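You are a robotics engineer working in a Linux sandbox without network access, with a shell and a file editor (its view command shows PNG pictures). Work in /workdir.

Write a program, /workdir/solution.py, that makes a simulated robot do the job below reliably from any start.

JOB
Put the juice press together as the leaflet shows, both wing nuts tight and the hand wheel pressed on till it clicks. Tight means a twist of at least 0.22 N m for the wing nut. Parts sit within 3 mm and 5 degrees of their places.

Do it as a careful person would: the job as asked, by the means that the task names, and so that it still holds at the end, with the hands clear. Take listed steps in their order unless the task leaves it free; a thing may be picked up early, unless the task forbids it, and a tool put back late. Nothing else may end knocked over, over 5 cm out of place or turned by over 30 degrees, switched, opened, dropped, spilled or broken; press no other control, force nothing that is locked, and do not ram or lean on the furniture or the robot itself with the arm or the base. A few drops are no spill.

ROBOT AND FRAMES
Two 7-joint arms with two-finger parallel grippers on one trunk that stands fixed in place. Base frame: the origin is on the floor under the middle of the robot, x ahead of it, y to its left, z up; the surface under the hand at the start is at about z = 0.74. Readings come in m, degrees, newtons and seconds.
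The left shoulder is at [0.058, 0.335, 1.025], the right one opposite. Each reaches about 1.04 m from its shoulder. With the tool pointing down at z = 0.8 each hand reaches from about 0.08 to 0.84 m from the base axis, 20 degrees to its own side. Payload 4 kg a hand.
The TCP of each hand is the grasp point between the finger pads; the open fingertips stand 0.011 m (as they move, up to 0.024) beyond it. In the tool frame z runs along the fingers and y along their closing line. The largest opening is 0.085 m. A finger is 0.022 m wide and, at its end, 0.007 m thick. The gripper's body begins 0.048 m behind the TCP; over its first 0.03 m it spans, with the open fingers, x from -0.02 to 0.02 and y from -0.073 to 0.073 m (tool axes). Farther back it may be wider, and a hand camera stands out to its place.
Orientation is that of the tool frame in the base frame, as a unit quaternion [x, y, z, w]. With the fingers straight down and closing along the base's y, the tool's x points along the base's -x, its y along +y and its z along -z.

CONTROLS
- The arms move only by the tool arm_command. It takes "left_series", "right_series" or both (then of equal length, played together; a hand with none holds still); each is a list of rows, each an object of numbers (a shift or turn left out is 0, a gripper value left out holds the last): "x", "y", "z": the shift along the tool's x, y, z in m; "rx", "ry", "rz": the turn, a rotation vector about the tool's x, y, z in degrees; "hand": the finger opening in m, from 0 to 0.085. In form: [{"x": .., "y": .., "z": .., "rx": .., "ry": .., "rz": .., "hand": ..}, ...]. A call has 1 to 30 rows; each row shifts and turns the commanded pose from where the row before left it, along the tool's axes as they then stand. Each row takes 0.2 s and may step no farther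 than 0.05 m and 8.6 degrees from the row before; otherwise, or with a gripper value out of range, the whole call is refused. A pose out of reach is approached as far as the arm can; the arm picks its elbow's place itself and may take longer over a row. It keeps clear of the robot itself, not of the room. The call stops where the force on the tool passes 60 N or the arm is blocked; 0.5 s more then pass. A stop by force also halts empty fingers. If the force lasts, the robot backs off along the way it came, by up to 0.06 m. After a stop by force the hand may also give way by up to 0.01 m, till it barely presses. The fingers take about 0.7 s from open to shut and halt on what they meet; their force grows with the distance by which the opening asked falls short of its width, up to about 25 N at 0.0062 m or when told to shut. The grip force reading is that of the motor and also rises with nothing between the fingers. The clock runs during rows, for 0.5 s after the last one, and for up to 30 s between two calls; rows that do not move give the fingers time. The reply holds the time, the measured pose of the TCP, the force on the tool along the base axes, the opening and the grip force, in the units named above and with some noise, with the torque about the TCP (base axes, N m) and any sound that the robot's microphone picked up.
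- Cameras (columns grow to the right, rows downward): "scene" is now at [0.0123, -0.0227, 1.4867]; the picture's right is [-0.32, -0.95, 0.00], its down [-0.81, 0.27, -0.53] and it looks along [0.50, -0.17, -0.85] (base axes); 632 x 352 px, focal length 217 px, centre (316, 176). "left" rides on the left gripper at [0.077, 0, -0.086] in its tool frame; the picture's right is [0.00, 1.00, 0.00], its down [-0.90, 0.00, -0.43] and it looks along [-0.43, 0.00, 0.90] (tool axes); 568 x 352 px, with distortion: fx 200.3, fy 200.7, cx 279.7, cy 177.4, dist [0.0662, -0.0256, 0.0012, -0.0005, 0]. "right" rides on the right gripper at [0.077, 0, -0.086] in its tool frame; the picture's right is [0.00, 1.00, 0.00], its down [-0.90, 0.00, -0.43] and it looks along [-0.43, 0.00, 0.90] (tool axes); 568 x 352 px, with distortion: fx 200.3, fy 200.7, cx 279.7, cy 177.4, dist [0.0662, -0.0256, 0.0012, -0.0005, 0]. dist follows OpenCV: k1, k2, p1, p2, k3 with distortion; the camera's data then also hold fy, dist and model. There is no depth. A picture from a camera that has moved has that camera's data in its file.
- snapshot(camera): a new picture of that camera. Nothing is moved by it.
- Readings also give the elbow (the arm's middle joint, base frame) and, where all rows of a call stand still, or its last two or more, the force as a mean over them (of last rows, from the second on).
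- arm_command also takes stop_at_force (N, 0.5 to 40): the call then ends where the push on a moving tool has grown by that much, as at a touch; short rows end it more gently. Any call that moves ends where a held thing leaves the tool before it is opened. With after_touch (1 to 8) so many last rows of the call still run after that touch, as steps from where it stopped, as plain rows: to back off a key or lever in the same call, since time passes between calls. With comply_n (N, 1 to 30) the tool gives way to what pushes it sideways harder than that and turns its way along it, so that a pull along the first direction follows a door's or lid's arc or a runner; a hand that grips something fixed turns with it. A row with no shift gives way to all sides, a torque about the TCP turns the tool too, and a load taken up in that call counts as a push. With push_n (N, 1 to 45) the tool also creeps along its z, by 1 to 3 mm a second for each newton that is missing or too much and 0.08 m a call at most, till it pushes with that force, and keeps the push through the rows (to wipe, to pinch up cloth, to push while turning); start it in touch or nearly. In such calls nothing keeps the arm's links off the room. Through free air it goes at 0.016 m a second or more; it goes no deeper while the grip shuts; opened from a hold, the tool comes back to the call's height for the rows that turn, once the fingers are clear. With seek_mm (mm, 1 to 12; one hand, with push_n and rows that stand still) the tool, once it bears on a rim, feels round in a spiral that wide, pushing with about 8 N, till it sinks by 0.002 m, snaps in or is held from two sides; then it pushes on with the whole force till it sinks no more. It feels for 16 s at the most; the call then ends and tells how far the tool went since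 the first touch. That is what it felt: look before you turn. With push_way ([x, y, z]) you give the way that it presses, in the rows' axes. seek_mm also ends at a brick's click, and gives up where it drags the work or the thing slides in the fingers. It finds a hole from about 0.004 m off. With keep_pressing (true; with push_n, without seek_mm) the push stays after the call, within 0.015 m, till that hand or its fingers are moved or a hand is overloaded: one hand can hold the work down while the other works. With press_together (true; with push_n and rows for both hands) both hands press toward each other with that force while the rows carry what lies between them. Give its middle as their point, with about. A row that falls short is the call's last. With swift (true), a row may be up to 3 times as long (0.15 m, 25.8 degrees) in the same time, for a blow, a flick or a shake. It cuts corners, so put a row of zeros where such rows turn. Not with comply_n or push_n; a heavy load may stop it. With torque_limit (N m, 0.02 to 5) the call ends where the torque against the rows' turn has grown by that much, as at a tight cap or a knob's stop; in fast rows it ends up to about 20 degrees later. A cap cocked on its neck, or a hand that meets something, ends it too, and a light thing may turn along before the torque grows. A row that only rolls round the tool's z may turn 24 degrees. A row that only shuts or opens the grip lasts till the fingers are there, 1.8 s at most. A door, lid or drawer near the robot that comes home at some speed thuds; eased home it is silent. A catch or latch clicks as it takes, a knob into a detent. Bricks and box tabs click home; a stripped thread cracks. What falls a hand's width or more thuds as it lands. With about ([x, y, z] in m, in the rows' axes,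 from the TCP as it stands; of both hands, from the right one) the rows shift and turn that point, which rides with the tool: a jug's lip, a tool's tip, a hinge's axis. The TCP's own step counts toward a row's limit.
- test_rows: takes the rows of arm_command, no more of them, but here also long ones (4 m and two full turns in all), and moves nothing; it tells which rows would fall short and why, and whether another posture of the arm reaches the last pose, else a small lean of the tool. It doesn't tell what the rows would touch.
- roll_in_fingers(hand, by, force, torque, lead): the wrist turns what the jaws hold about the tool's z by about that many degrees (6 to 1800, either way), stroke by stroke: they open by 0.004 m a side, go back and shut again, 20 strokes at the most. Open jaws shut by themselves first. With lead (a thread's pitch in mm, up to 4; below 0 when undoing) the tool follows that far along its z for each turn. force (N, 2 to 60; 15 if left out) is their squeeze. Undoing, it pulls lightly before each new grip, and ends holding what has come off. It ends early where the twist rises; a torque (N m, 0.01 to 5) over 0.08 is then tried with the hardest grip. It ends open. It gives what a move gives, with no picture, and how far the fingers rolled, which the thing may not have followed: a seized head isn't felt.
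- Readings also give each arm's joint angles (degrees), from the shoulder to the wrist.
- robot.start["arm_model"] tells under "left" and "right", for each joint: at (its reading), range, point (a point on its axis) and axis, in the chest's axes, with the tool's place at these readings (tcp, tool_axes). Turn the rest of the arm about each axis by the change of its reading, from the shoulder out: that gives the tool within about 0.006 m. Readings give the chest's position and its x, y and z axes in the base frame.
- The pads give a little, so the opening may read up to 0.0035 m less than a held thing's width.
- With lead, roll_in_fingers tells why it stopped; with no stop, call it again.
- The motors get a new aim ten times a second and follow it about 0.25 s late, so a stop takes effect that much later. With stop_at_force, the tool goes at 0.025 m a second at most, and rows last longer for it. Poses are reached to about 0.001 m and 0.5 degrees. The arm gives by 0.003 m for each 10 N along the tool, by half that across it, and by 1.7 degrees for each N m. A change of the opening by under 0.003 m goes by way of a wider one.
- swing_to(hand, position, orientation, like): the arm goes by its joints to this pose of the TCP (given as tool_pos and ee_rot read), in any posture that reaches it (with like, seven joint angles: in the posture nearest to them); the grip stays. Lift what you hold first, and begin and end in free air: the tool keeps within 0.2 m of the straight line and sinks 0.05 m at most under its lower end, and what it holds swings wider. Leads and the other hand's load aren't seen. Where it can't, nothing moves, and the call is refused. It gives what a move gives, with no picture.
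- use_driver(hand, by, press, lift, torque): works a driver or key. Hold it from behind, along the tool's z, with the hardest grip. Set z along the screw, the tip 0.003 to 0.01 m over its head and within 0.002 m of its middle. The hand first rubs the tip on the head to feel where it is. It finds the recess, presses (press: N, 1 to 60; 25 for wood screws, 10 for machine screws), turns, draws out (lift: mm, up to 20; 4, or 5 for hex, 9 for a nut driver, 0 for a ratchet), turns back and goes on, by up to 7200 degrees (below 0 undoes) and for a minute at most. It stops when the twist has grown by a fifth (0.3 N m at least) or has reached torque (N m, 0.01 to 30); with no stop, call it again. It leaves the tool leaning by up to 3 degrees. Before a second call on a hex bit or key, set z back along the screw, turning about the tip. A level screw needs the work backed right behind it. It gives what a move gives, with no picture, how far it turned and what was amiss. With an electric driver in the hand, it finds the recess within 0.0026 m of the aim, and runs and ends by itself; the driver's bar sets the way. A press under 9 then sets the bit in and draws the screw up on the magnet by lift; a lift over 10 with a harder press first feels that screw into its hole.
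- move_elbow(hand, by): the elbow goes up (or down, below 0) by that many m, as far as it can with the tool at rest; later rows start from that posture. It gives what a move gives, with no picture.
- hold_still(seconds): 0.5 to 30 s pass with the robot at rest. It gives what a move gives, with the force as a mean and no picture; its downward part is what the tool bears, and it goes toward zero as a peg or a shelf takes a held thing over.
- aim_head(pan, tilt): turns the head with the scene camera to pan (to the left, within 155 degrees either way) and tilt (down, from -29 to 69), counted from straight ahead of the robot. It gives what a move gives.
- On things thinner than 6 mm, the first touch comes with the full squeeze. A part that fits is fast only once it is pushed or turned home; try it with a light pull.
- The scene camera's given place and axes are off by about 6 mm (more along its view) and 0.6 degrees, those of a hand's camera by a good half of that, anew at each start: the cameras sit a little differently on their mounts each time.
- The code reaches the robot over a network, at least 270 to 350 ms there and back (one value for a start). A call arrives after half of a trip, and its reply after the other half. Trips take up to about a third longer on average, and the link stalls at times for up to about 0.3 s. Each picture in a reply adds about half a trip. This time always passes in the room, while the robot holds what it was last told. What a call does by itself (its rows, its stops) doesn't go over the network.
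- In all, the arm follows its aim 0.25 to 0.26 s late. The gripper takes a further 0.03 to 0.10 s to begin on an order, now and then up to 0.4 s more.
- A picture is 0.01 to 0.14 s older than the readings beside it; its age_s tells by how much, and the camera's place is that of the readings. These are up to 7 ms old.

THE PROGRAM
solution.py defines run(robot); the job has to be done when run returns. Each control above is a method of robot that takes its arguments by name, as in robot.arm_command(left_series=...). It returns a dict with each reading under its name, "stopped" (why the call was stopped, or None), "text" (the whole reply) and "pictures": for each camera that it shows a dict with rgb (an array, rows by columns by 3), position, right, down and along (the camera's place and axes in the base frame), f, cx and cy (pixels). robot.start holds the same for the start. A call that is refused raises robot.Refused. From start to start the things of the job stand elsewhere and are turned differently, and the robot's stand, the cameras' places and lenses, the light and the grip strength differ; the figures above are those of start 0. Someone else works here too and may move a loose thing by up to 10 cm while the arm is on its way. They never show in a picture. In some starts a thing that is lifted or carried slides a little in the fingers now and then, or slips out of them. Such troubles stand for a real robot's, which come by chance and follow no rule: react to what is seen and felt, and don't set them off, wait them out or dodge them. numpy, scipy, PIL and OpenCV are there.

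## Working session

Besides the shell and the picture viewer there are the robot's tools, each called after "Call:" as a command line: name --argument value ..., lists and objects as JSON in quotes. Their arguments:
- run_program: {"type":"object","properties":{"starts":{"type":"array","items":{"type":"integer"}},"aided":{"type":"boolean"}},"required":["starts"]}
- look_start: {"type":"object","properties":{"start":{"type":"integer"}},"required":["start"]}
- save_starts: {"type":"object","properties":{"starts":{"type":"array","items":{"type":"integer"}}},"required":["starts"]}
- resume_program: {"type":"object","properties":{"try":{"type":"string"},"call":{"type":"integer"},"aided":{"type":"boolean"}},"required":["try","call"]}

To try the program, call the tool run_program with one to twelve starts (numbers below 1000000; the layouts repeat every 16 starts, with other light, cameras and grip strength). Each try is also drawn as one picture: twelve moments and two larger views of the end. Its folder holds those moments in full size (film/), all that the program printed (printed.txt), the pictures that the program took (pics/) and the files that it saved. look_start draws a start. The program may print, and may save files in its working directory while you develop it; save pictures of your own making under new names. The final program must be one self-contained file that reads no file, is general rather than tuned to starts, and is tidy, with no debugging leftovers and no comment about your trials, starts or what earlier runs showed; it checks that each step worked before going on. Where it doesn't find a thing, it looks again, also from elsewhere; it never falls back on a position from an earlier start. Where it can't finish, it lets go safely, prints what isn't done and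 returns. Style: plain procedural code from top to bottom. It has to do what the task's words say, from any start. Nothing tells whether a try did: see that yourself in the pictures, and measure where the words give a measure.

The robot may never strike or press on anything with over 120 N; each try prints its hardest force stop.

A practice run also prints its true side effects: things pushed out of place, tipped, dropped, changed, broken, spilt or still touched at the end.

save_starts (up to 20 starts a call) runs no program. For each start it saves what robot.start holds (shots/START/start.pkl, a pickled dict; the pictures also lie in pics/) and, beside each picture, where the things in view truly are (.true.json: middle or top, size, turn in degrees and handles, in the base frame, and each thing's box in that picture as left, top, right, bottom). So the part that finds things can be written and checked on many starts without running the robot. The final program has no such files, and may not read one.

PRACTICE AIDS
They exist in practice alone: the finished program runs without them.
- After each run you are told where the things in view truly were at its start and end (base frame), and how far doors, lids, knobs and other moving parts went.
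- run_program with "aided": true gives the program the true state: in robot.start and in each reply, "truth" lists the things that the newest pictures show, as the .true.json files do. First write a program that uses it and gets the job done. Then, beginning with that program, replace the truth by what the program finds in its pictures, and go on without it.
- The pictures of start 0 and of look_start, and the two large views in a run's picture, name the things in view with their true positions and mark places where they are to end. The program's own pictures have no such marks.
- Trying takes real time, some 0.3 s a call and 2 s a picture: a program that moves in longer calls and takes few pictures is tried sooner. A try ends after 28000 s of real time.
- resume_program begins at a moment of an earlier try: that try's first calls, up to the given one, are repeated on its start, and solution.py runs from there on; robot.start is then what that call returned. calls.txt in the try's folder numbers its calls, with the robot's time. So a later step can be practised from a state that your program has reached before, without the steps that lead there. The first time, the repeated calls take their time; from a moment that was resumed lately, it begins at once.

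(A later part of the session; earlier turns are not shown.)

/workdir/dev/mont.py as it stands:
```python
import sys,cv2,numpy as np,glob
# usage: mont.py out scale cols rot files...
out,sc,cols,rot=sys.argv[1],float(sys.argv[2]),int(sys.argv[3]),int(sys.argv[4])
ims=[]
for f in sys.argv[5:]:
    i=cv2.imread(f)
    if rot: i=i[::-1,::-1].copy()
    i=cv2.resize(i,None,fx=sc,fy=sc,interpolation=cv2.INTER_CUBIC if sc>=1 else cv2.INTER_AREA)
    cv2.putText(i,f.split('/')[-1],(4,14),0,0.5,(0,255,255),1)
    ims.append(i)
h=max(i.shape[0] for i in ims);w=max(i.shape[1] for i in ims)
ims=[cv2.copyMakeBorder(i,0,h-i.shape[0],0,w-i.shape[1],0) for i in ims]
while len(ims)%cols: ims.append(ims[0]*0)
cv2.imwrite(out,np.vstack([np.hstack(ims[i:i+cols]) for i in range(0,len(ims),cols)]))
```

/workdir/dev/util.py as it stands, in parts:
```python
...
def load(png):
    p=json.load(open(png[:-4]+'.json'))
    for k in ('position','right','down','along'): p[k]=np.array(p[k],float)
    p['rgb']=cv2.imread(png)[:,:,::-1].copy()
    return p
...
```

View /workdir/pics/a.png

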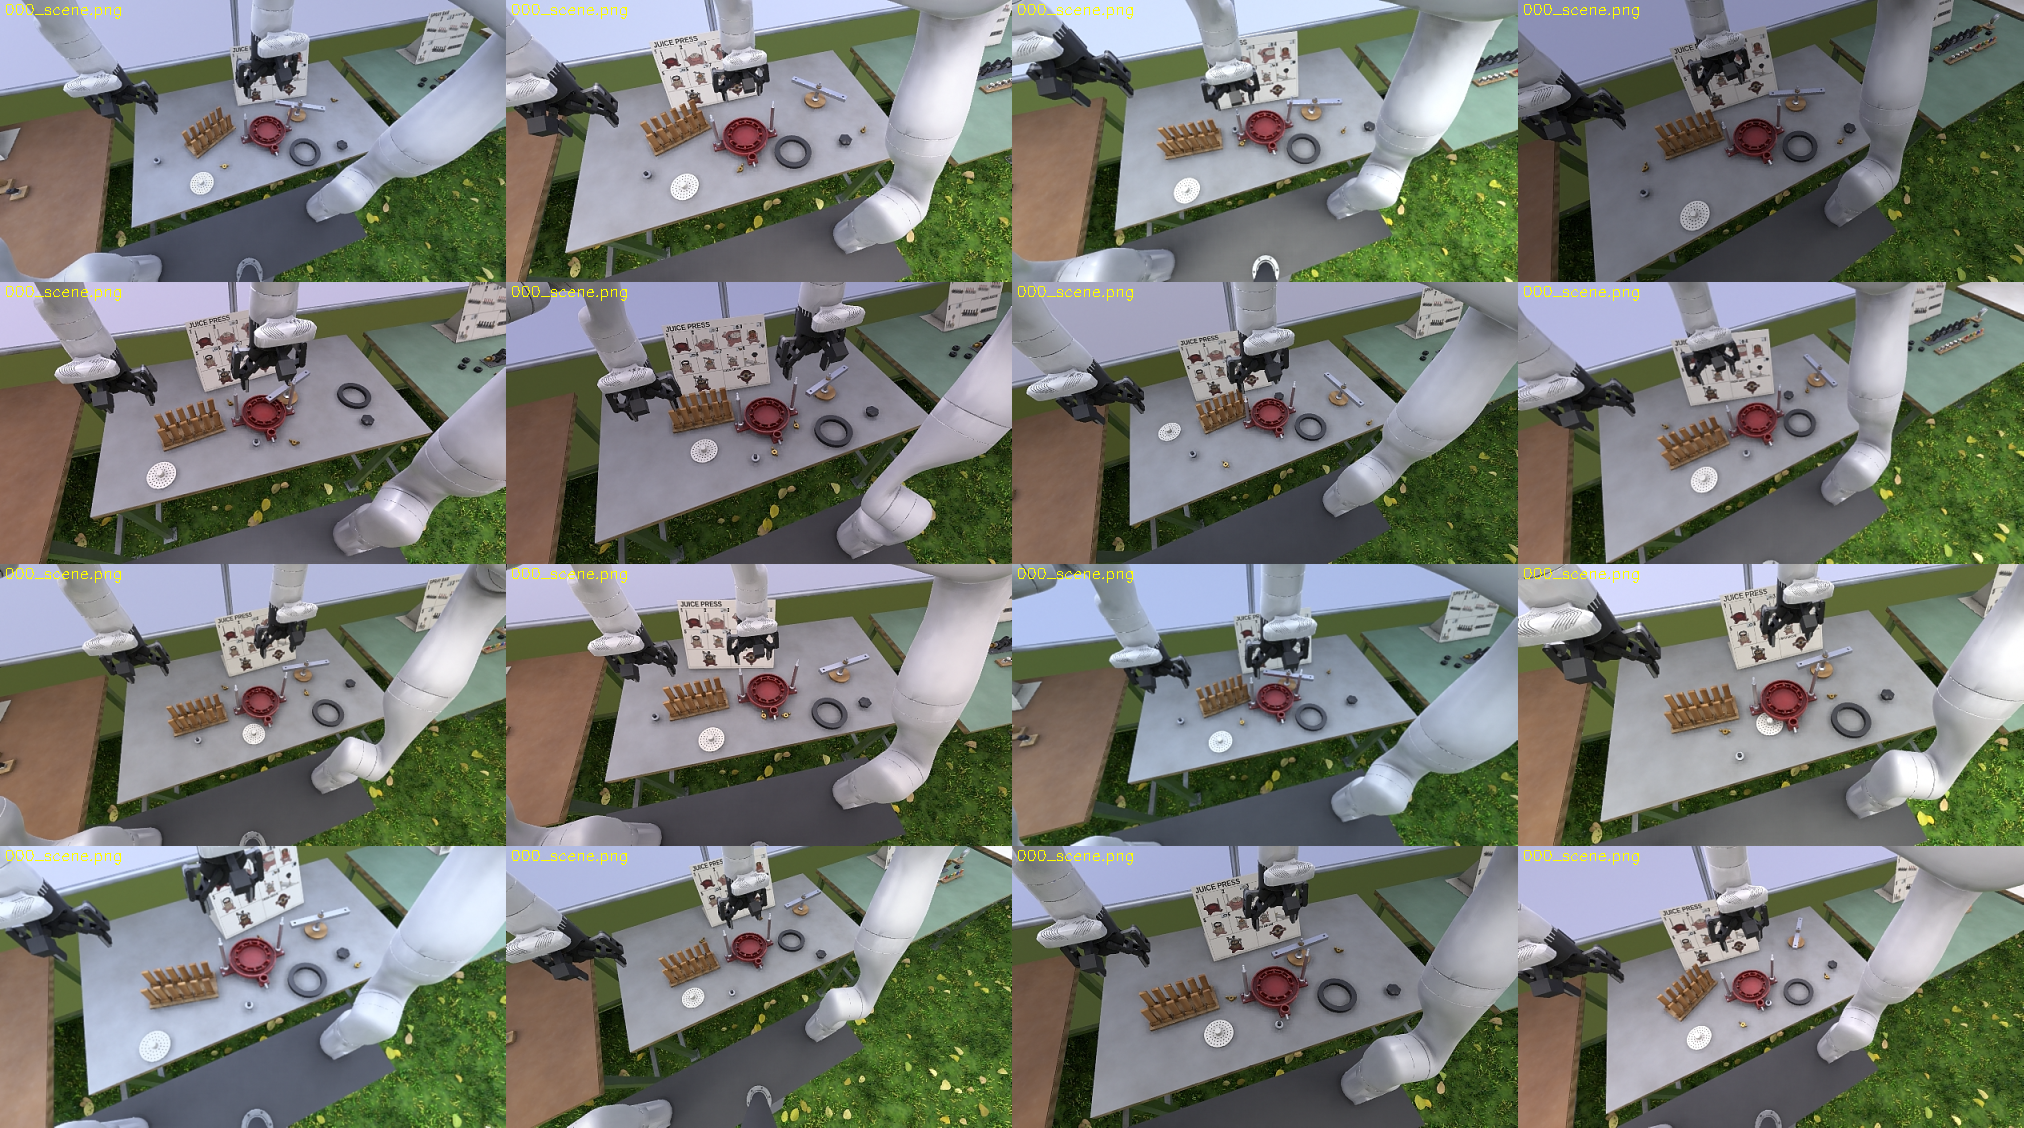

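View /workdir/pics/b.png

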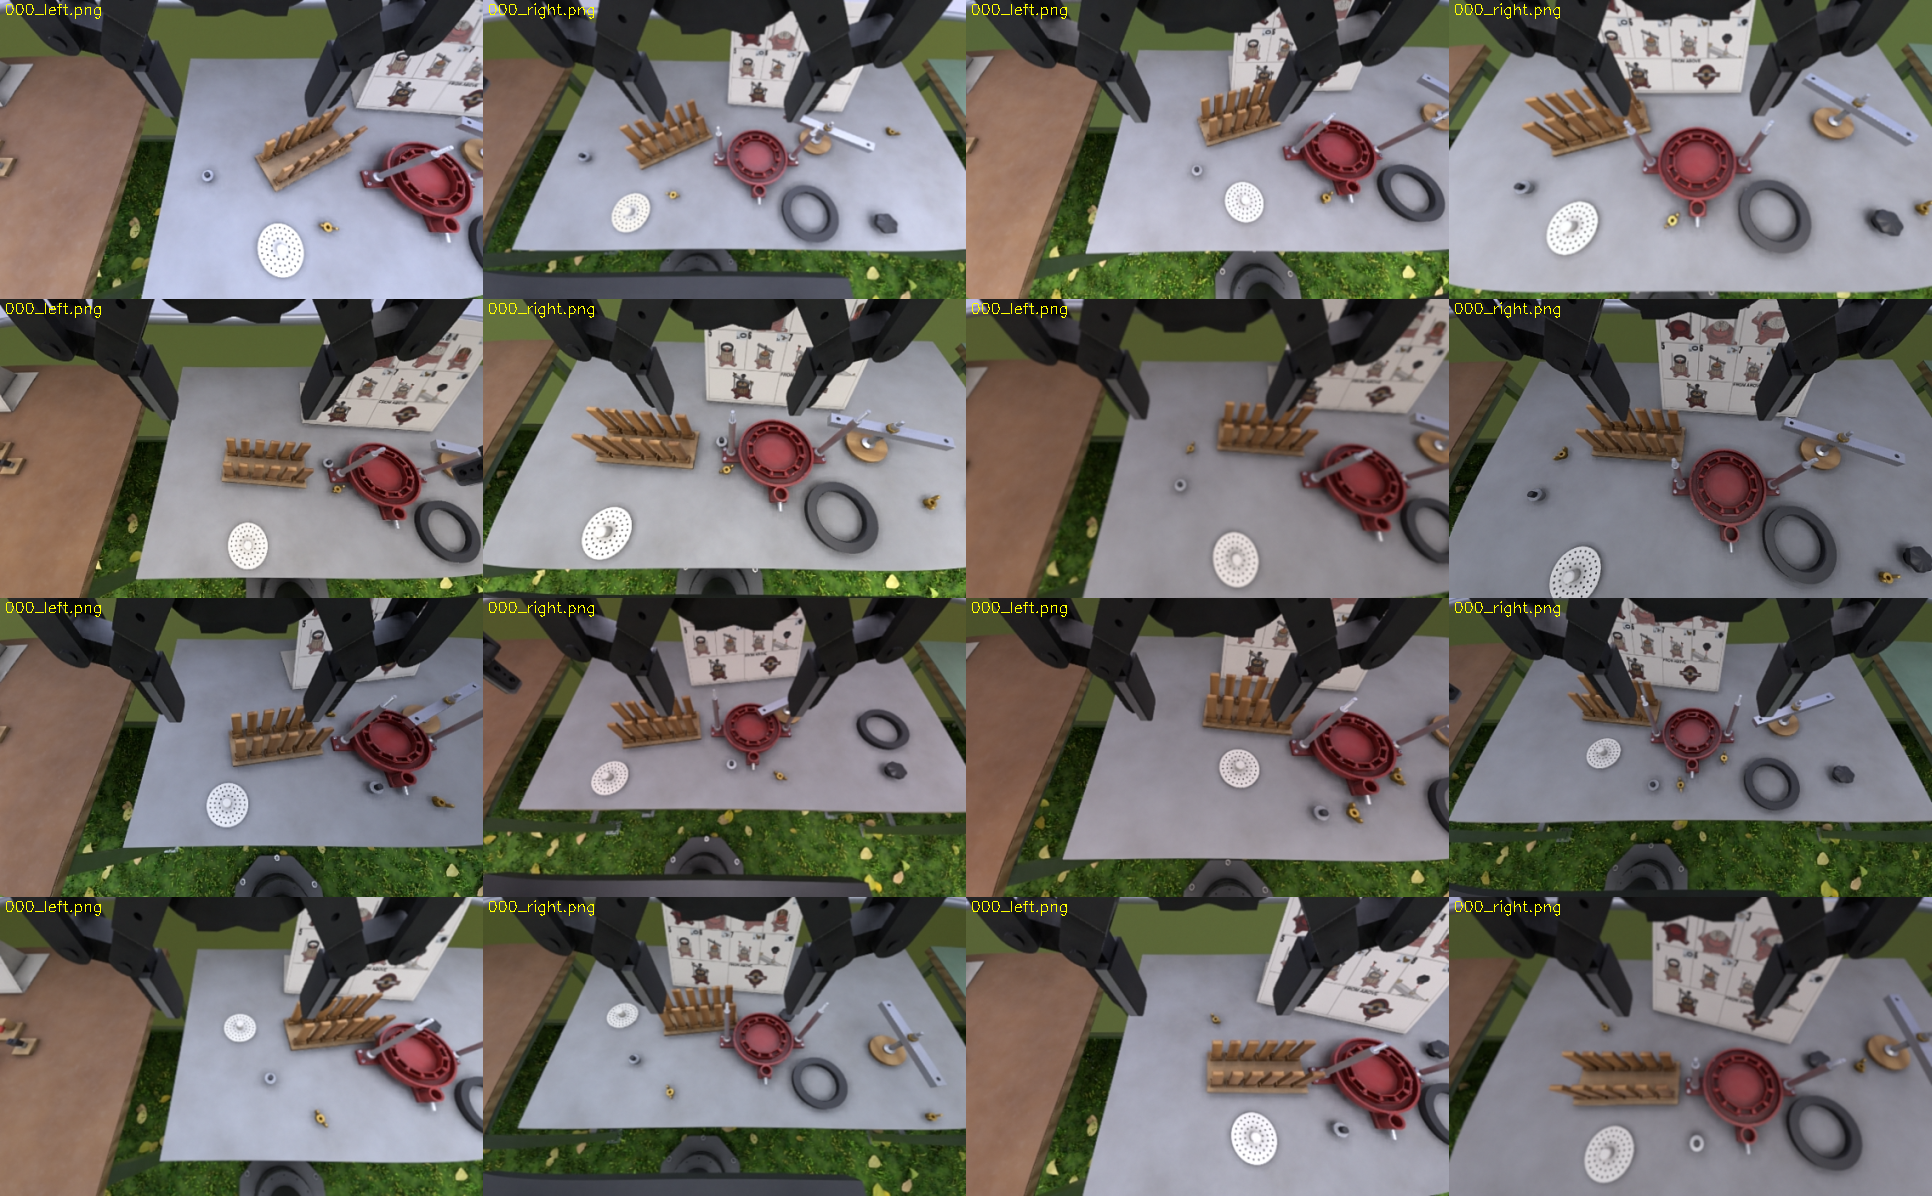

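```bash
cd /workdir; P=runs/004_start1/pics; python dev/mont.py pics/a.png 0.85 4 0 $P/006_right.png $P/011_right.png $P/016_right.png $P/021_right.png $P/026_right.png $P/031_right.png $P/036_right.png $P/042_right.png $P/047_right.png $P/052_right.png $P/063_right.png $P/068_right.png $P/079_right.png $P/083_right.png $P/095_right.png $P/099_right.png $P/110_left.png $P/114_left.png $P/124_left.png $P/128_left.png $P/139_left.png $P/144_left.png $P/148_left.png $P/105_right.png; python - <<'E'
import json,glob
for f in sorted(glob.glob('runs/004_start1/pics/*_[lr]*.json')):
    if 'true' in f: continue
    p=json.load(open(f)); print(f[-14:],p['position'],p['along'],p['age_s'])
E
```

```text
/000_left.json [0.3124, 0.2455, 1.215] [0.4303, 0.001, -0.9027] 0.101
000_right.json [0.3727, -0.0993, 1.1556] [0.4305, 0.001, -0.9026] 0.106
006_right.json [0.4991, -0.1038, 1.0788] [-0.001, 0.0045, -1.0] 0.112
011_right.json [0.4999, -0.1034, 1.0774] [-0.0012, -0.0053, -1.0] 0.097
016_right.json [0.4974, -0.1037, 1.0776] [0.0002, 0.0018, -1.0] 0.094
021_right.json [0.3681, -0.1043, 1.0486] [0.4419, 0.002, -0.8971] 0.114
026_right.json [0.4984, -0.2362, 1.0487] [0.0004, 0.4401, -0.898] 0.112
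031_right.json [0.4983, 0.0276, 1.048] [0.0011, -0.4348, -0.9005] 0.106
036_right.json [0.6297, -0.1031, 1.0485] [-0.4357, 0.0006, -0.9001] 0.101
042_right.json [0.31, -0.1365, 0.9386] [0.7574, 0.1291, -0.6401] 0.111
047_right.json [0.4057, -0.2748, 1.0046] [-0.0014, -0.0005, -1.0] 0.117
052_right.json [0.4758, -0.2763, 0.8941] [-0.4372, -0.0001, -0.8994] 0.094
058_right.json [0.4072, -0.3884, 0.8612] [0.0013, 0.7077, -0.7065] 0.105
063_right.json [0.3934, -0.4998, 0.9089] [0.0054, -0.0045, -1.0] 0.12
068_right.json [0.4624, -0.4984, 0.902] [-0.4424, 0.0012, -0.8968] 0.103
073_right.json [0.391, -0.6122, 0.8729] [0.0012, 0.7087, -0.7056] 0.122
079_right.json [0.4188, -0.5957, 0.8988] [-0.003, 0.0018, -1.0] 0.121
083_right.json [0.4882, -0.596, 0.8933] [-0.4369, -0.0018, -0.8995] 0.112
088_right.json [0.4186, -0.7099, 0.862] [0.0002, 0.7055, -0.7087] 0.114
095_right.json [0.5842, -0.4178, 0.9874] [0.2962, -0.3233, -0.8988] 0.096
099_right.json [0.5398, -0.3691, 0.9374] [0.5154, -0.5687, -0.6411] 0.102
105_right.json [0.5707, -0.5445, 1.0065] [0.3272, 0.2965, -0.8973] 0.107
/110_left.json [0.3831, 0.1564, 0.8983] [-0.0048, -0.0048, -1.0] 0.114
/114_left.json [0.4526, 0.1575, 0.8928] [-0.4381, -0.0026, -0.8989] 0.105
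/119_left.json [0.3826, 0.269, 0.8609] [-0.0037, -0.7107, -0.7035] 0.111
/124_left.json [0.4634, 0.2853, 0.9049] [-0.0031, -0.0008, -1.0] 0.094
/128_left.json [0.5339, 0.283, 0.8974] [-0.442, 0.0003, -0.897] 0.101
/133_left.json [0.4637, 0.3974, 0.8669] [0.0027, -0.7049, -0.7093] 0.092
/139_left.json [0.5528, 0.1285, 0.9999] [0.4164, 0.1351, -0.8991] 0.114
/144_left.json [0.6031, 0.2523, 1.0356] [0.133, -0.4136, -0.9007] 0.116
/148_left.json [0.5832, 0.315, 0.9892] [0.2202, -0.6712, -0.7077] 0.097
```

View /workdir/pics/a.png

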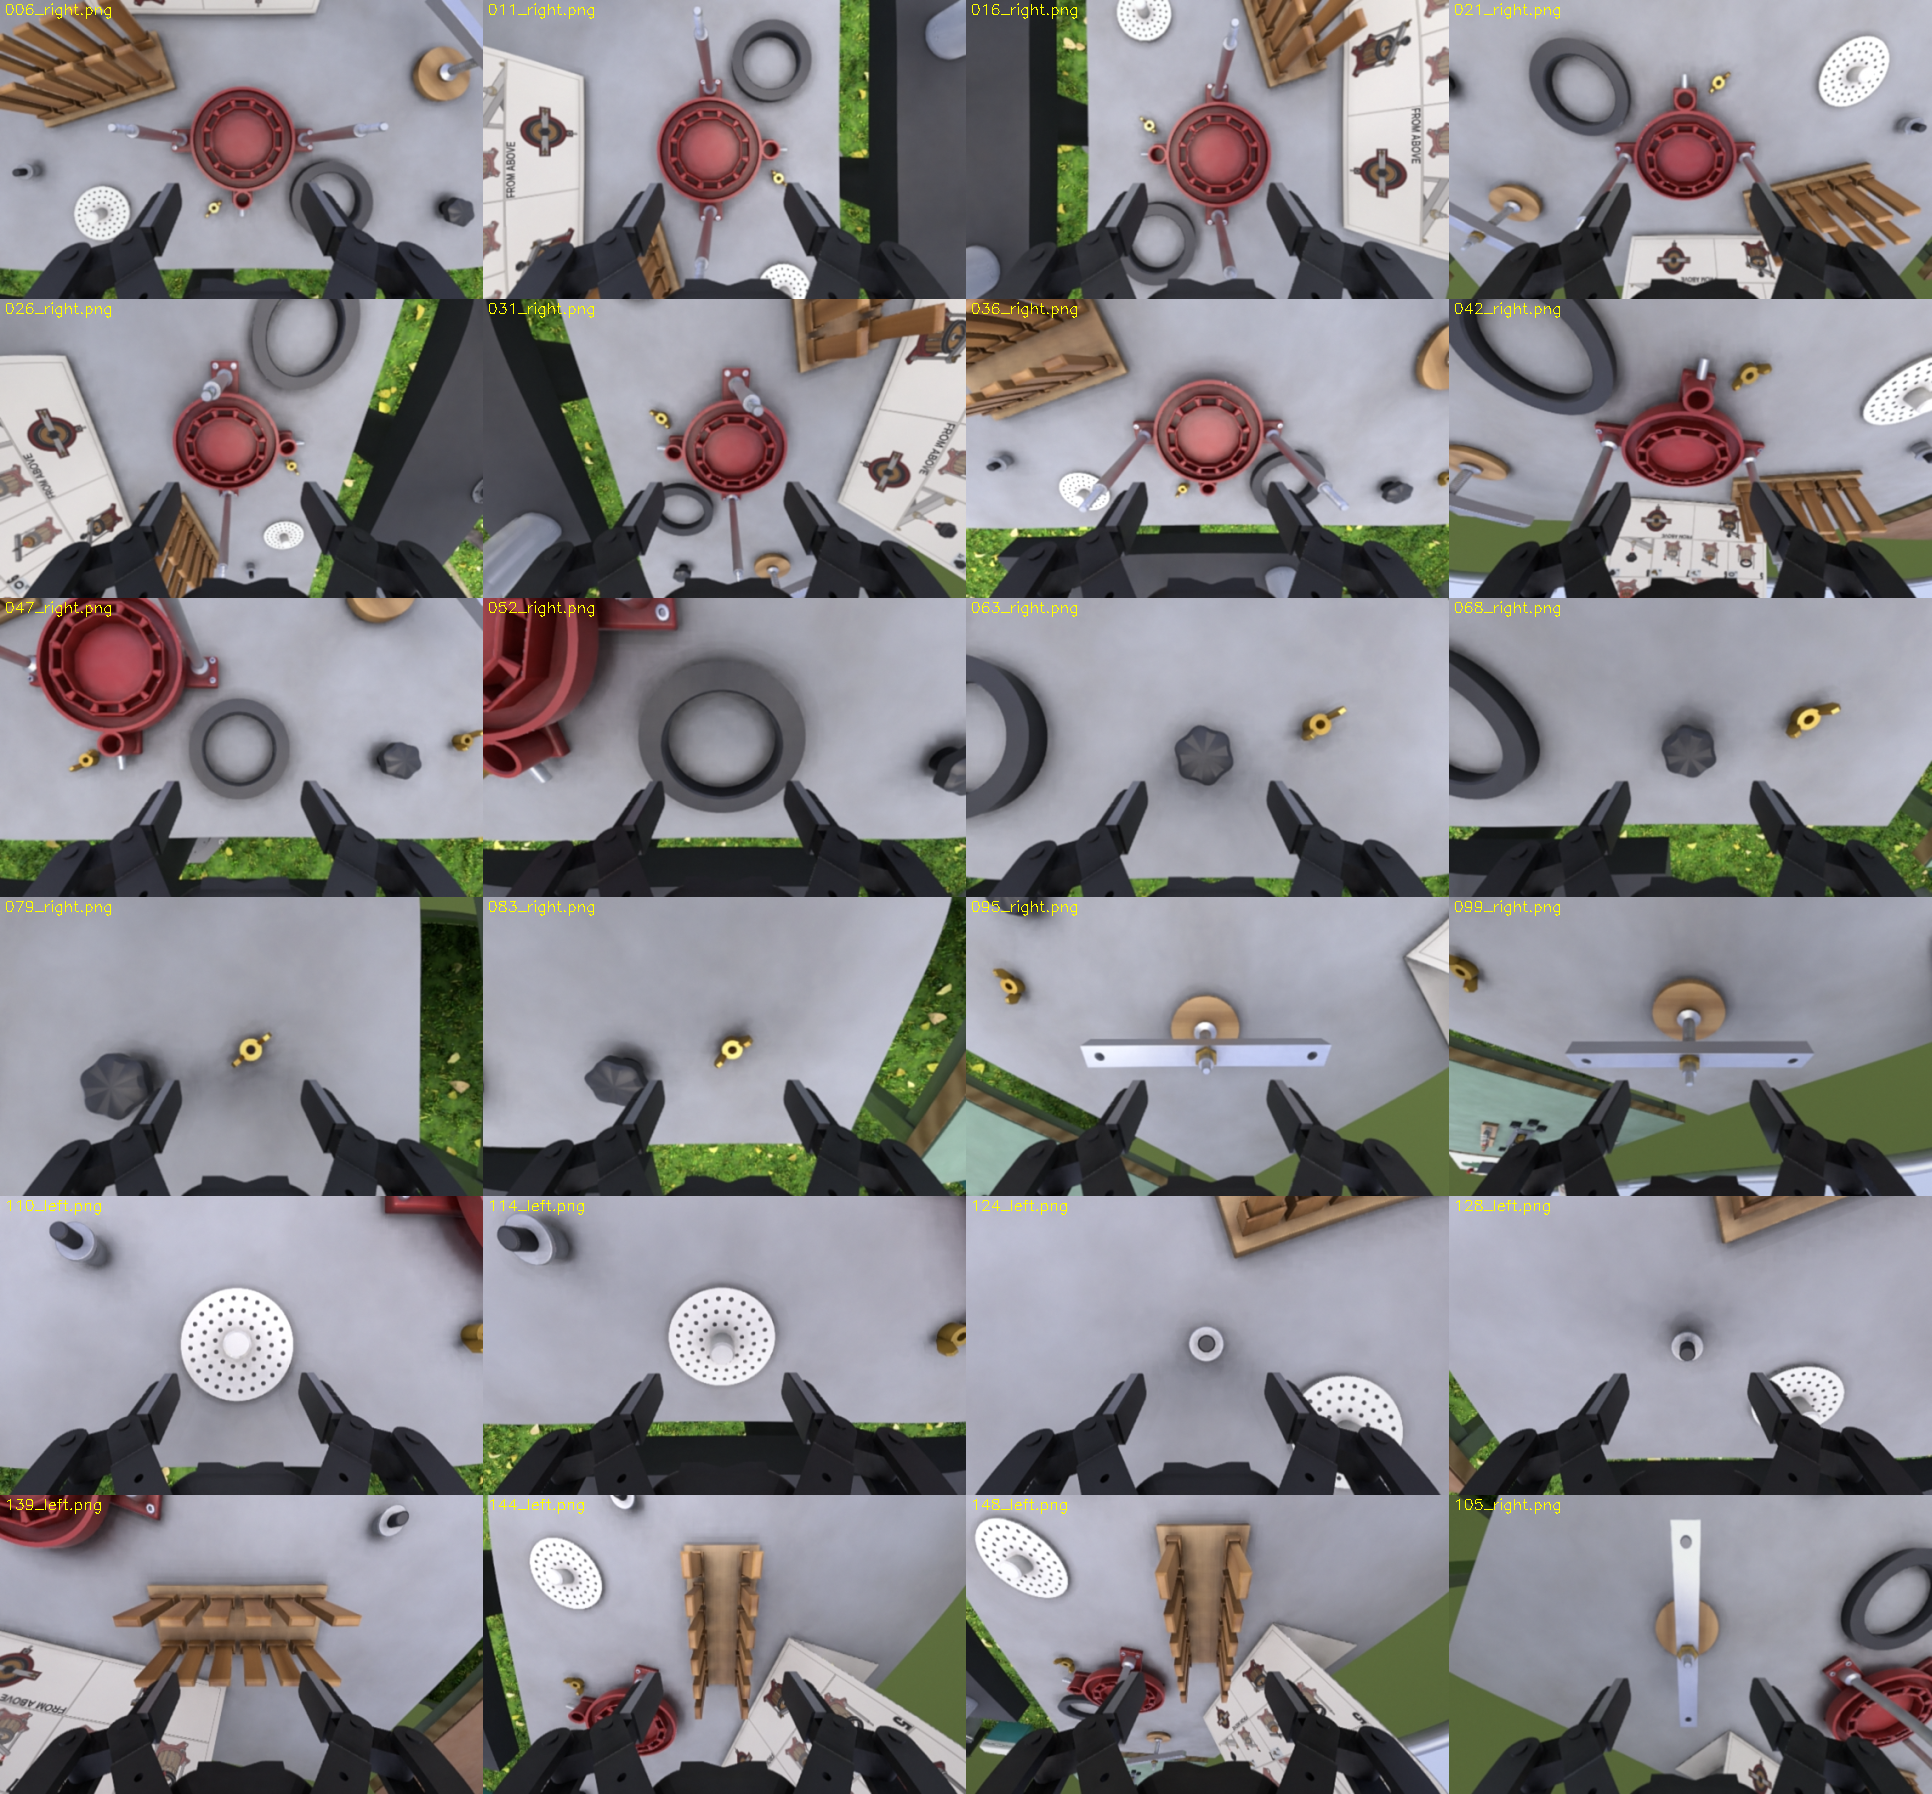

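```bash
cd /workdir; python - <<'E'
import json,pickle,numpy as np
for s in range(16):
    st=pickle.load(open(f'shots/{s}/start.pkl','rb'))
    t=json.load(open(f'shots/{s}/pics/000_scene.true.json'))['things']
    p=st['pictures']
    print(s,st['chest position'],sorted({x['foot_top_z'][0] for x in t}),st['left_tool_pos'],st['right_tool_pos'],[(round(p[c]['f'],1),round(p[c]['cx']),round(p[c]['cy']),p[c]['rgb'].shape[:2],p[c].get('dist',[0])[:2]) for c in ('left','right')])
print(st.keys()); print(st['arm_model']['right'])
E
cat runs/005_start1/printed.txt | head -70 | cut -c1-230
```

```text
0 [0.0001, -0.0002, 1.0246] [0.74, 0.752] [0.4223, 0.1823, 1.1087] [0.3365, -0.1682, 1.1759] [(200.3, 280, 177, (352, 568), array([ 0.0662, -0.0256])), (200.3, 280, 177, (352, 568), array([ 0.0662, -0.0256]))]
1 [-0.0, -0.0001, 1.0248] [0.74, 0.752] [0.3887, 0.2456, 1.1295] [0.4485, -0.1003, 1.0707] [(200.3, 280, 177, (352, 568), array([ 0.0662, -0.0256])), (200.3, 280, 177, (352, 568), array([ 0.0662, -0.0256]))]
2 [-0.0, -0.0002, 1.0248] [0.74, 0.752] [0.396, 0.2343, 1.1694] [0.3739, -0.0417, 1.0808] [(200.3, 280, 177, (352, 568), array([ 0.0662, -0.0256])), (200.3, 280, 177, (352, 568), array([ 0.0662, -0.0256]))]
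3 [-0.0, -0.0, 1.0248] [0.74, 0.752] [0.4252, 0.175, 1.1193] [0.4411, -0.13, 1.1095] [(200.3, 280, 177, (352, 568), array([ 0.0662, -0.0256])), (200.3, 280, 177, (352, 568), array([ 0.0662, -0.0256]))]
4 [0.0, -0.0001, 1.0247] [0.74, 0.752] [0.4255, 0.1736, 1.0953] [0.3511, -0.1355, 1.1604] [(200.3, 280, 177, (352, 568), array([ 0.0662, -0.0256])), (200.3, 280, 177, (352, 568), array([ 0.0662, -0.0256]))]
5 [0.0001, -0.0, 1.0246] [0.74, 0.752] [0.4513, 0.0876, 1.0731] [0.3737, -0.2683, 1.1538] [(200.3, 280, 177, (352, 568), array([ 0.0662, -0.0256])), (200.3, 280, 177, (352, 568), array([ 0.0662, -0.0256]))]
6 [0.0, -0.0001, 1.0248] [0.74, 0.752] [0.4142, 0.1996, 1.1222] [0.3464, -0.1467, 1.1587] [(200.3, 280, 177, (352, 568), array([ 0.0662, -0.0256])), (200.3, 280, 177, (352, 568), array([ 0.0662, -0.0256]))]
7 [-0.0, -0.0001, 1.0247] [0.74, 0.752] [0.4219, 0.1829, 1.1072] [0.45, -0.0941, 1.1007] [(200.3, 280, 177, (352, 568), array([ 0.0662, -0.0256])), (200.3, 280, 177, (352, 568), array([ 0.0662, -0.0256]))]
8 [0.0001, -0.0001, 1.0245] [0.74, 0.752] [0.4339, 0.1519, 1.1158] [0.3993, -0.2286, 1.1307] [(200.3, 280, 177, (352, 568), array([ 0.0662, -0.0256])), (200.3, 280, 177, (352, 568), array([ 0.0662, -0.0256]))]
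9 [0.0002, 0.0001, 1.0249] [0.74, 0.752] [0.4191, 0.1892, 1.0739] [0.4514, -0.0862, 1.0479] [(200.3, 280, 177, (352, 568), array([ 0.0662, -0.0256])), (200.3, 280, 177, (352, 568), array([ 0.0662, -0.0256]))]
10 [-0.0002, 0.0001, 1.0249] [0.74, 0.752] [0.4318, 0.1585, 1.0935] [0.3525, -0.1318, 1.164] [(200.3, 280, 177, (352, 568), array([ 0.0662, -0.0256])), (200.3, 280, 177, (352, 568), array([ 0.0662, -0.0256]))]
11 [0.0001, 0.0, 1.0248] [0.74, 0.752] [0.3424, 0.1561, 1.1679] [0.4191, -0.1898, 1.1143] [(200.3, 280, 177, (352, 568), array([ 0.0662, -0.0256])), (200.3, 280, 177, (352, 568), array([ 0.0662, -0.0256]))]
12 [0.0001, 0.0001, 1.0249] [0.74, 0.752] [0.4146, 0.1987, 1.1058] [0.3586, -0.1137, 1.1615] [(200.3, 280, 177, (352, 568), array([ 0.0662, -0.0256])), (200.3, 280, 177, (352, 568), array([ 0.0662, -0.0256]))]
13 [0.0, 0.0001, 1.0248] [0.74, 0.752] [0.406, 0.2155, 1.1066] [0.4196, -0.1883, 1.0915] [(200.3, 280, 177, (352, 568), array([ 0.0662, -0.0256])), (200.3, 280, 177, (352, 568), array([ 0.0662, -0.0256]))]
14 [-0.0001, -0.0001, 1.025] [0.74, 0.752] [0.4223, 0.1816, 1.0921] [0.423, -0.1801, 1.1246] [(200.3, 280, 177, (352, 568), array([ 0.0662, -0.0256])), (200.3, 280, 177, (352, 568), array([ 0.0662, -0.0256]))]
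15 [0.0001, -0.0002, 1.0248] [0.74, 0.752] [0.3969, 0.2322, 1.1385] [0.3555, -0.1234, 1.1651] [(200.3, 280, 177, (352, 568), array([ 0.0662, -0.0256])), (200.3, 280, 177, (352, 568), array([ 0.0662, -0.0256]))]
dict_keys(['stopped', 'text', 'time', 'left_tool_pos', 'left_ee_rot', 'left_wrist_force', 'left_wrist_torque', 'left_gripper_width', 'left_finger_force', 'left_joint angles', 'left_elbow', 'right_tool_pos', 'right_ee_rot', 'right_wrist_force', 'right_wrist_torque', 'right_gripper_width', 'right_finger_force', 'right_joint angles', 'right_elbow', 'chest position', 'chest axes', 'head pan, tilt', 'pictures', 'arm_model'])
{'at': [31.41, 6.67, -4.0, 77.53, 0.5, 95.82, 144.68], 'range': [[-175.0, 175.0], [-126.0, 126.0], [-175.0, 175.0], [2.0, 145.0], [-175.0, 175.0], [-117.0, 117.0], [-175.0, 175.0]], 'point': [[0.06, -0.33, -0.1284], [0.0628, -0.3346, 0.0], [0.087, -0.3273, 0.209], [0.1041, -0.3094, 0.418], [0.2696, -0.1843, 0.4391], [0.3555, -0.1232, 0.4499], [0.3554, -0.1231, 0.2824]], 'axis': [[0.0, 0.0, 1.0], [-0.5211, 0.8535, 0.0], [-0.0991, -0.0605, -0.9932], [-0.579, 0.8153, 0.0081], [-0.8116, -0.5754, -0.1013], [-0.5783, 0.8158, -0.0007], [-0.0003, 0.0006, 1.0]], 'slides': [False, False, False, False, False, False, False], 'tcp': [0.3554, -0.1232, 0.1404], 'tool_axes': [[-1.0, -0.0001, -0.0003], [-0.0001, 1.0, -0.0006], [0.0003, -0.0006, -1.0]]}
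like [-42.   2.   0.  95.  -0.  83.  12.]
swing      t7.4 r p[ 299.8 -550.1 1100. ] y149.98 l0.08 side0.14 F[-0.6, -0.4, 0.3] T[0.0, -0.02, 0.02] w0.0852 g0.0 q[-35   2   8  95   0  84  13]  
like [ 29.  15.   0. 109.   0.  57.   1.]
swing      t16.6 l p[382.4 156.4 950.2] y149.87 l0.05 side0.25 F[0.0, 0.9, 0.1] T[-0.01, 0.03, 0.0] w0.0851 g0.0 q[ 27  14  -1 109   0  57   2]  
go         t18.2 l p[383.2 157.7 818.6] y149.73 l0.28 side-0.16 F[1.1, 0.0, 0.2] T[-0.04, -0.02, -0.01] w0.0502 g0.0 q[ 27  28  -1 119   2  32   1]  
zero       t19.1 l p[383.2 157.8 819.1] y149.87 l0.17 side-0.19 F[0.6, -0.1, -1.3] T[0.0, 0.0, -0.01] w0.0502 g0.0 q[ 27  28  -1 120   2  32   1]  
zero       t20.2 l p[383.2 157.8 819. ] y149.87 l0.17 side-0.19 F[-0.4, -0.5, 0.9] T[0.02, 0.01, 0.02] w0.0502 g0.0 q[ 27  28  -1 120   2  32   1]  
again      t21.2 l p[381.5 157.5 820.1] y150.46 l-0.27 side-0.31 F[-0.3, -0.3, 0.6] T[0.0, 0.03, -0.02] w0.0502 g0.0 q[ 28  28  -1 120   2  32   0]  
again      t22.2 l p[381.8 156.6 820.1] y149.87 l0.05 side0.25 F[0.1, 0.0, 1.2] T[0.0, -0.03, 0.01] w0.0502 g0.1 q[ 27  28  -2 120   1  32   1]  
go         t23.7 l p[381.5 156.5 773.2] y149.84 l0.16 side0.28 F[0.0, 0.1, -0.2] T[0.03, 0.0, 0.02] w0.0502 g0.0 q[ 27  35  -1 122   1  24   1]  
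grip       t25.1 l p[381.5 156.5 773.7] y149.84 l0.05 side0.25 F[1.0, 0.0, -0.6] T[0.0, 0.0, 0.01] w0.0216 g42.8 q[ 27  35  -1 122   1  24   1]  
   truth drain plate [0.381, 0.156, 0.755] 49.0 0 [0.74, 0.77]
go         t27.5 l p[381.6 157.9 869.3] y149.84 l0.17 side-0.19 F[0.3, -0.2, 0.0] T[0.04, -0.01, 0.04] w0.0216 g42.7 q[ 27  22  -2 116   1  42   1]  
   truth drain plate [0.382, 0.158, 0.851] 49.0 0 [0.835, 0.866]
go         t30.8 l p[ 521.3 -108.8  840.3] y180.11 l0.00 side0.11 F[0.7, -0.1, -0.9] T[0.05, 0.01, -0.02] w0.0216 g42.9 q[ 46  55   7  57  -6  68 -40]  
go         t31.8 l p[ 521.3 -108.3  829.9] y180.11 l-0.11 side0.11 F[-0.2, 0.0, -1.0] T[-0.01, -0.01, 0.04] w0.0216 g43.1 q[ 46  55   7  58  -6  67 -40]  
   truth drain plate [0.521, -0.108, 0.811] 79.0 0 [0.796, 0.826]
go         t34.5 l p[ 520.7 -107.9  801.7] y180.11 l-0.11 side0.11 F[0.5, 0.1, 0.6] T[-0.02, 0.03, 0.0] w0.0216 g42.6 q[ 46  57   6  60  -6  64 -40] stopped in row 2 (left hand): the force on the tool changed by as much as was ask
grip       t35.8 l p[ 520.7 -107.8  801.6] y180.11 l0.00 side0.11 F[0.1, -0.4, 0.4] T[0.01, 0.0, 0.01] w0.041 g0.0 q[ 46  57   6  60  -6  64 -40]  
go         t38.1 l p[380.  -50.6 900.2] y169.67 l0.02 side-0.23 F[-0.4, -0.1, 0.4] T[-0.02, 0.05, 0.0] w0.041 g0.0 q[ 52  33   4  89  -2  58 -38]  
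   truth drain plate [0.521, -0.108, 0.783] 79.0 0 [0.768, 0.798]
go         t41.9 l p[462.6 283.6 810.6] y170.24 l0.02 side-0.23 F[-0.2, -0.5, -0.7] T[0.0, -0.01, -0.01] w0.041 g0.1 q[ 11  33   7 113  -6  35   9]  
go         t43.0 l p[462.5 284.  785.4] y170.24 l-0.14 side0.33 F[-1.2, 0.1, -0.3] T[0.0, 0.01, 0.02] w0.041 g0.1 q[ 10  36   5 114  -7  30  10]  
grip       t44.3 l p[462.7 283.9 785.5] y170.13 l-0.14 side0.33 F[-0.8, 0.1, 0.2] T[0.04, -0.01, -0.01] w0.0141 g42.5 q[ 10  36   5 114  -7  30  10]  
   truth juice strainer [0.463, 0.284, 0.757] 99.0 0 [0.74, 0.774]
go         t49.1 l p[ 411.8 -108.9  837.9] y89.92 l-0.16 side-0.32 F[0.7, 0.2, 1.2] T[0.02, 0.04, 0.02] w0.0141 g42.8 q[ 44  46 -14  78  12  57  30]  
   truth juice strainer [0.412, -0.109, 0.81] 18.0 0 [0.793, 0.827]
go         t50.6 l p[ 413.7 -107.   828.6] y90.16 l0.41 side0.08 F[-0.1, 0.7, -0.9] T[-0.01, -0.05, -0.01] w0.0141 g43.1 q[ 44  48 -14  78  12  57  30]  
go         t52.7 l p[ 413.5 -108.7  807.4] y90.00 l-0.08 side0.24 F[-0.1, 0.2, 0.5] T[0.0, 0.0, 0.03] w0.0141 g43.4 q[ 43  49 -14  79  13  54  30] stopped in row 1 (left hand): the force on the tool changed by as much as was asked
grip       t54.0 l p[ 413.5 -108.7  807.3] y90.00 l-0.16 side0.32 F[-0.1, 1.1, -0.2] T[0.02, -0.02, 0.01] w0.0304 g0.0 q[ 43  49 -14  79  13  54  30]  
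go         t55.6 l p[ 413.3 -109.   900.4] y89.92 l0.16 side0.00 F[0.3, 0.3, -0.2] T[0.0, -0.02, 0.01] w0.0304 g0.1 q[ 43  43 -15  73  11  66  31]  
   truth juice strainer [0.413, -0.109, 0.779] 18.0 0 [0.762, 0.796]
go         t57.5 l p[ 413.7 -108.   998.8] y90.00 l0.08 side-0.08 F[0.6, 0.1, -0.4] T[0.04, 0.02, -0.03] w0.0304 g0.0 q[ 43  38 -16  62  10  81  32]  
go         t61.7 l p[631.5  48.5 886.7] y197.83 l0.04 side0.23 F[0.2, 0.1, 0.2] T[0.03, 0.04, -0.02] w0.0304 g0.1 q[ 29  52   8  54  -6  74 -40]  
go         t62.7 l p[632.7  47.2 878.9] y197.83 l-0.10 side0.13 F[-0.2, 0.4, 0.0] T[-0.06, -0.01, -0.01] w0.0304 g0.0 q[ 29  53   8  54  -6  74 -41]  
go         t64.3 l p[631.8  48.3 856.9] y197.83 l-0.17 side-0.32 F[-0.8, 0.1, -0.2] T[0.03, -0.01, 0.0] w0.0304 g0.0 q[ 29  54   8  56  -6  71 -41]  
grip       t65.7 l p[631.9  48.  857.8] y198.06 l-0.07 side-0.45 F[0.6, 1.1, 1.9] T[-0.01, 0.0, -0.02] w0.024 g43.3 q[ 29  54   8  55  -6  71 -41]  
go         t67.1 l p[632.3  49.  970.3] y198.19 l0.23 side-0.04 F[0.1, -0.6, 0.1] T[0.02, 0.03, -0.02] w0.024 g42.7 q[ 29  50   8  42  -6  88 -42]  
go         t73.0 l p[ 520.2 -172.1  900.3] y269.35 l-0.00 side0.16 F[0.0, 0.7, -0.4] T[0.01, 0.01, 0.03] w0.024 g42.6 q[  52   61   19   34  -16   87 -131]  
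go         t74.0 l p[ 521.4 -169.5  895.7] y270.32 l0.08 side0.08 F[-0.5, 0.8, 1.0] T[0.03, -0.02, 0.01] w0.024 g42.7 q[  52   61   19   35  -16   86 -132]  
go         t76.1 l p[ 520.1 -170.8  886.9] y270.16 l0.08 side0.08 F[-0.3, -0.6, 0.3] T[-0.02, 0.02, -0.01] w0.024 g42.3 q[  52   61   19   36  -16   85 -132] stopped in row 1 (left hand): the force on the tool changed by as much a
seek       t81.3 l p[ 520.2 -172.3  873.8] y270.16 l-0.57 side0.08 F[0.2, 0.1, 0.1] T[0.01, -0.06, 0.01] w0.024 g42.3 q[  53   62   19   36  -16   84 -132] stopped in row 3 (left hand): it sank and bears again, or is held from two
grip       t82.6 l p[ 520.1 -172.3  873.7] y270.16 l-0.57 side0.08 F[0.5, -0.3, 0.5] T[-0.01, 0.0, 0.02] w0.0306 g0.0 q[  53   62   19   36  -16   84 -132]  
go         t84.1 l p[ 520.7 -169.6  969.3] y270.16 l0.08 side0.08 F[0.4, 0.4, 0.3] T[0.0, 0.01, -0.01] w0.0306 g0.0 q[  50   61   19   20  -16  100 -134]  
   truth oak stave [0.57, 0.238, 0.802] -72.0 0 [0.752, 0.852]
   truth oak stave [0.583, 0.2, 0.802] -72.0 0 [0.752, 0.852]
   truth oak stave [0.595, 0.162, 0.802] -72.0 0 [0.752, 0.852]
   truth oak stave [0.607, 0.124, 0.802] -72.0 0 [0.752, 0.852]
   truth oak stave [0.619, 0.086, 0.802] -73.0 0 [0.752, 0.852]
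   truth oak stave [0.52, -0.172, 0.818] 0.0 0 [0.768, 0.868]
   truth oak stave [0.637, 0.259, 0.802] -72.0 0 [0.752, 0.852]
   truth oak stave [0.649, 0.221, 0.802] -72.0 0 [0.752, 0.852]
   truth oak stave [0.661, 0.183, 0.802] -72.0 0 [0.752, 0.852]
   truth oak stave [0.674, 0.145, 0.802] -72.0 0 [0.752, 0.852]
   truth oak stave [0.686, 0.107, 0.802] -72.0 0 [0.752, 0.852]
   truth oak stave [0.698, 0.069, 0.802] -72.0 0 [0.752, 0.852]
go         t86.2 l p[ 485.7  -86.1 1041.2] y270.16 l0.08 side0.08 F[-1.4, 0.0, 0.3] T[0.0, 0.0, 0.01] w0.0306 g0.0 q[  52   42   20   47  -13   93 -128]  
go         t89.7 l p[571.  238.4 886.2] y197.61 l0.10 side-0.13 F[0.9, 0.4, 0.7] T[-0.01, -0.02, -0.03] w0.0306 g0.1 q[ 13  37   5  85  -4  58 -25]  
go         t90.8 l p[571.  237.3 879.2] y197.61 l0.10 side-0.13 F[-0.3, -0.4, 0.9] T[0.0, 0.0, 0.02] w0.0306 g0.1 q[ 13  37   5  85  -4  58 -25]  
go         t92.5 l p[570.6 238.4 858.1] y198.17 l0.10 side-0.13 F[-0.1, -0.3, 0.0] T[-0.03, 0.01, 0.02] w0.0306 g0.0 q[ 13  39   5  87  -4  54 -25]  
grip       t93.9 l p[570.7 238.5 858.2] y198.17 l0.10 side-0.13 F[-0.5, -0.4, 0.0] T[-0.01, 0.01, 0.02] w0.0238 g42.5 q[ 13  39   5  87  -4  54 -25]  
go         t95.3 l p[569.7 238.5 970.3] y198.06 l-0.21 side0.15 F[-0.8, -0.2, -0.9] T[0.01, 0.0, -0.01] w0.0238 g42.8 q[ 13  31   6  78  -3  71 -26]  
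go         t101.6 l p[521.2 -46.6 900.8] y89.68 l0.00 side0.00 F[-0.1, 0.7, 0.1] T[-0.03, -0.02, 0.0] w0.0238 g43.1 q[ 30  47 -18  64  14  71  42]  
go         t102.6 l p[520.3 -46.8 893.8] y90.16 l0.08 side0.08 F[-0.4, -0.2, -0.1] T[-0.01, 0.01, 0.03] w0.0238 g43.1 q[ 31  48 -18  65  14  70  42]  
go         t105.0 l p[520.9 -46.9 874.2] y90.32 l-0.16 side0.16 F[-0.4, -0.2, 0.3] T[-0.04, 0.01, 0.02] w0.0238 g43.0 q[ 30  49 -18  66  14  67  41] stopped in row 2 (left hand): the force on the tool changed by as much as was ask
grip       t106.2 l p[520.8 -46.9 874. ] y90.32 l-0.16 side0.16 F[0.8, -0.3, 0.6] T[0.02, 0.01, 0.05] w0.0309 g0.1 q[ 30  49 -18  66  14  67  41]  
go         t107.6 l p[520.1 -46.5 970.4] y89.68 l-0.16 side-0.16 F[-1.5, 0.1, -0.6] T[-0.01, 0.03, 0.0] w0.0309 g0.0 q[ 31  44 -19  57  13  80  43]  
   truth oak stave [0.52, -0.047, 0.818] -180.0 0 [0.768, 0.868]
   truth oak stave [0.582, 0.2, 0.802] -72.0 0 [0.752, 0.852]
   truth oak stave [0.595, 0.162, 0.802] -72.0 0 [0.752, 0.852]
```

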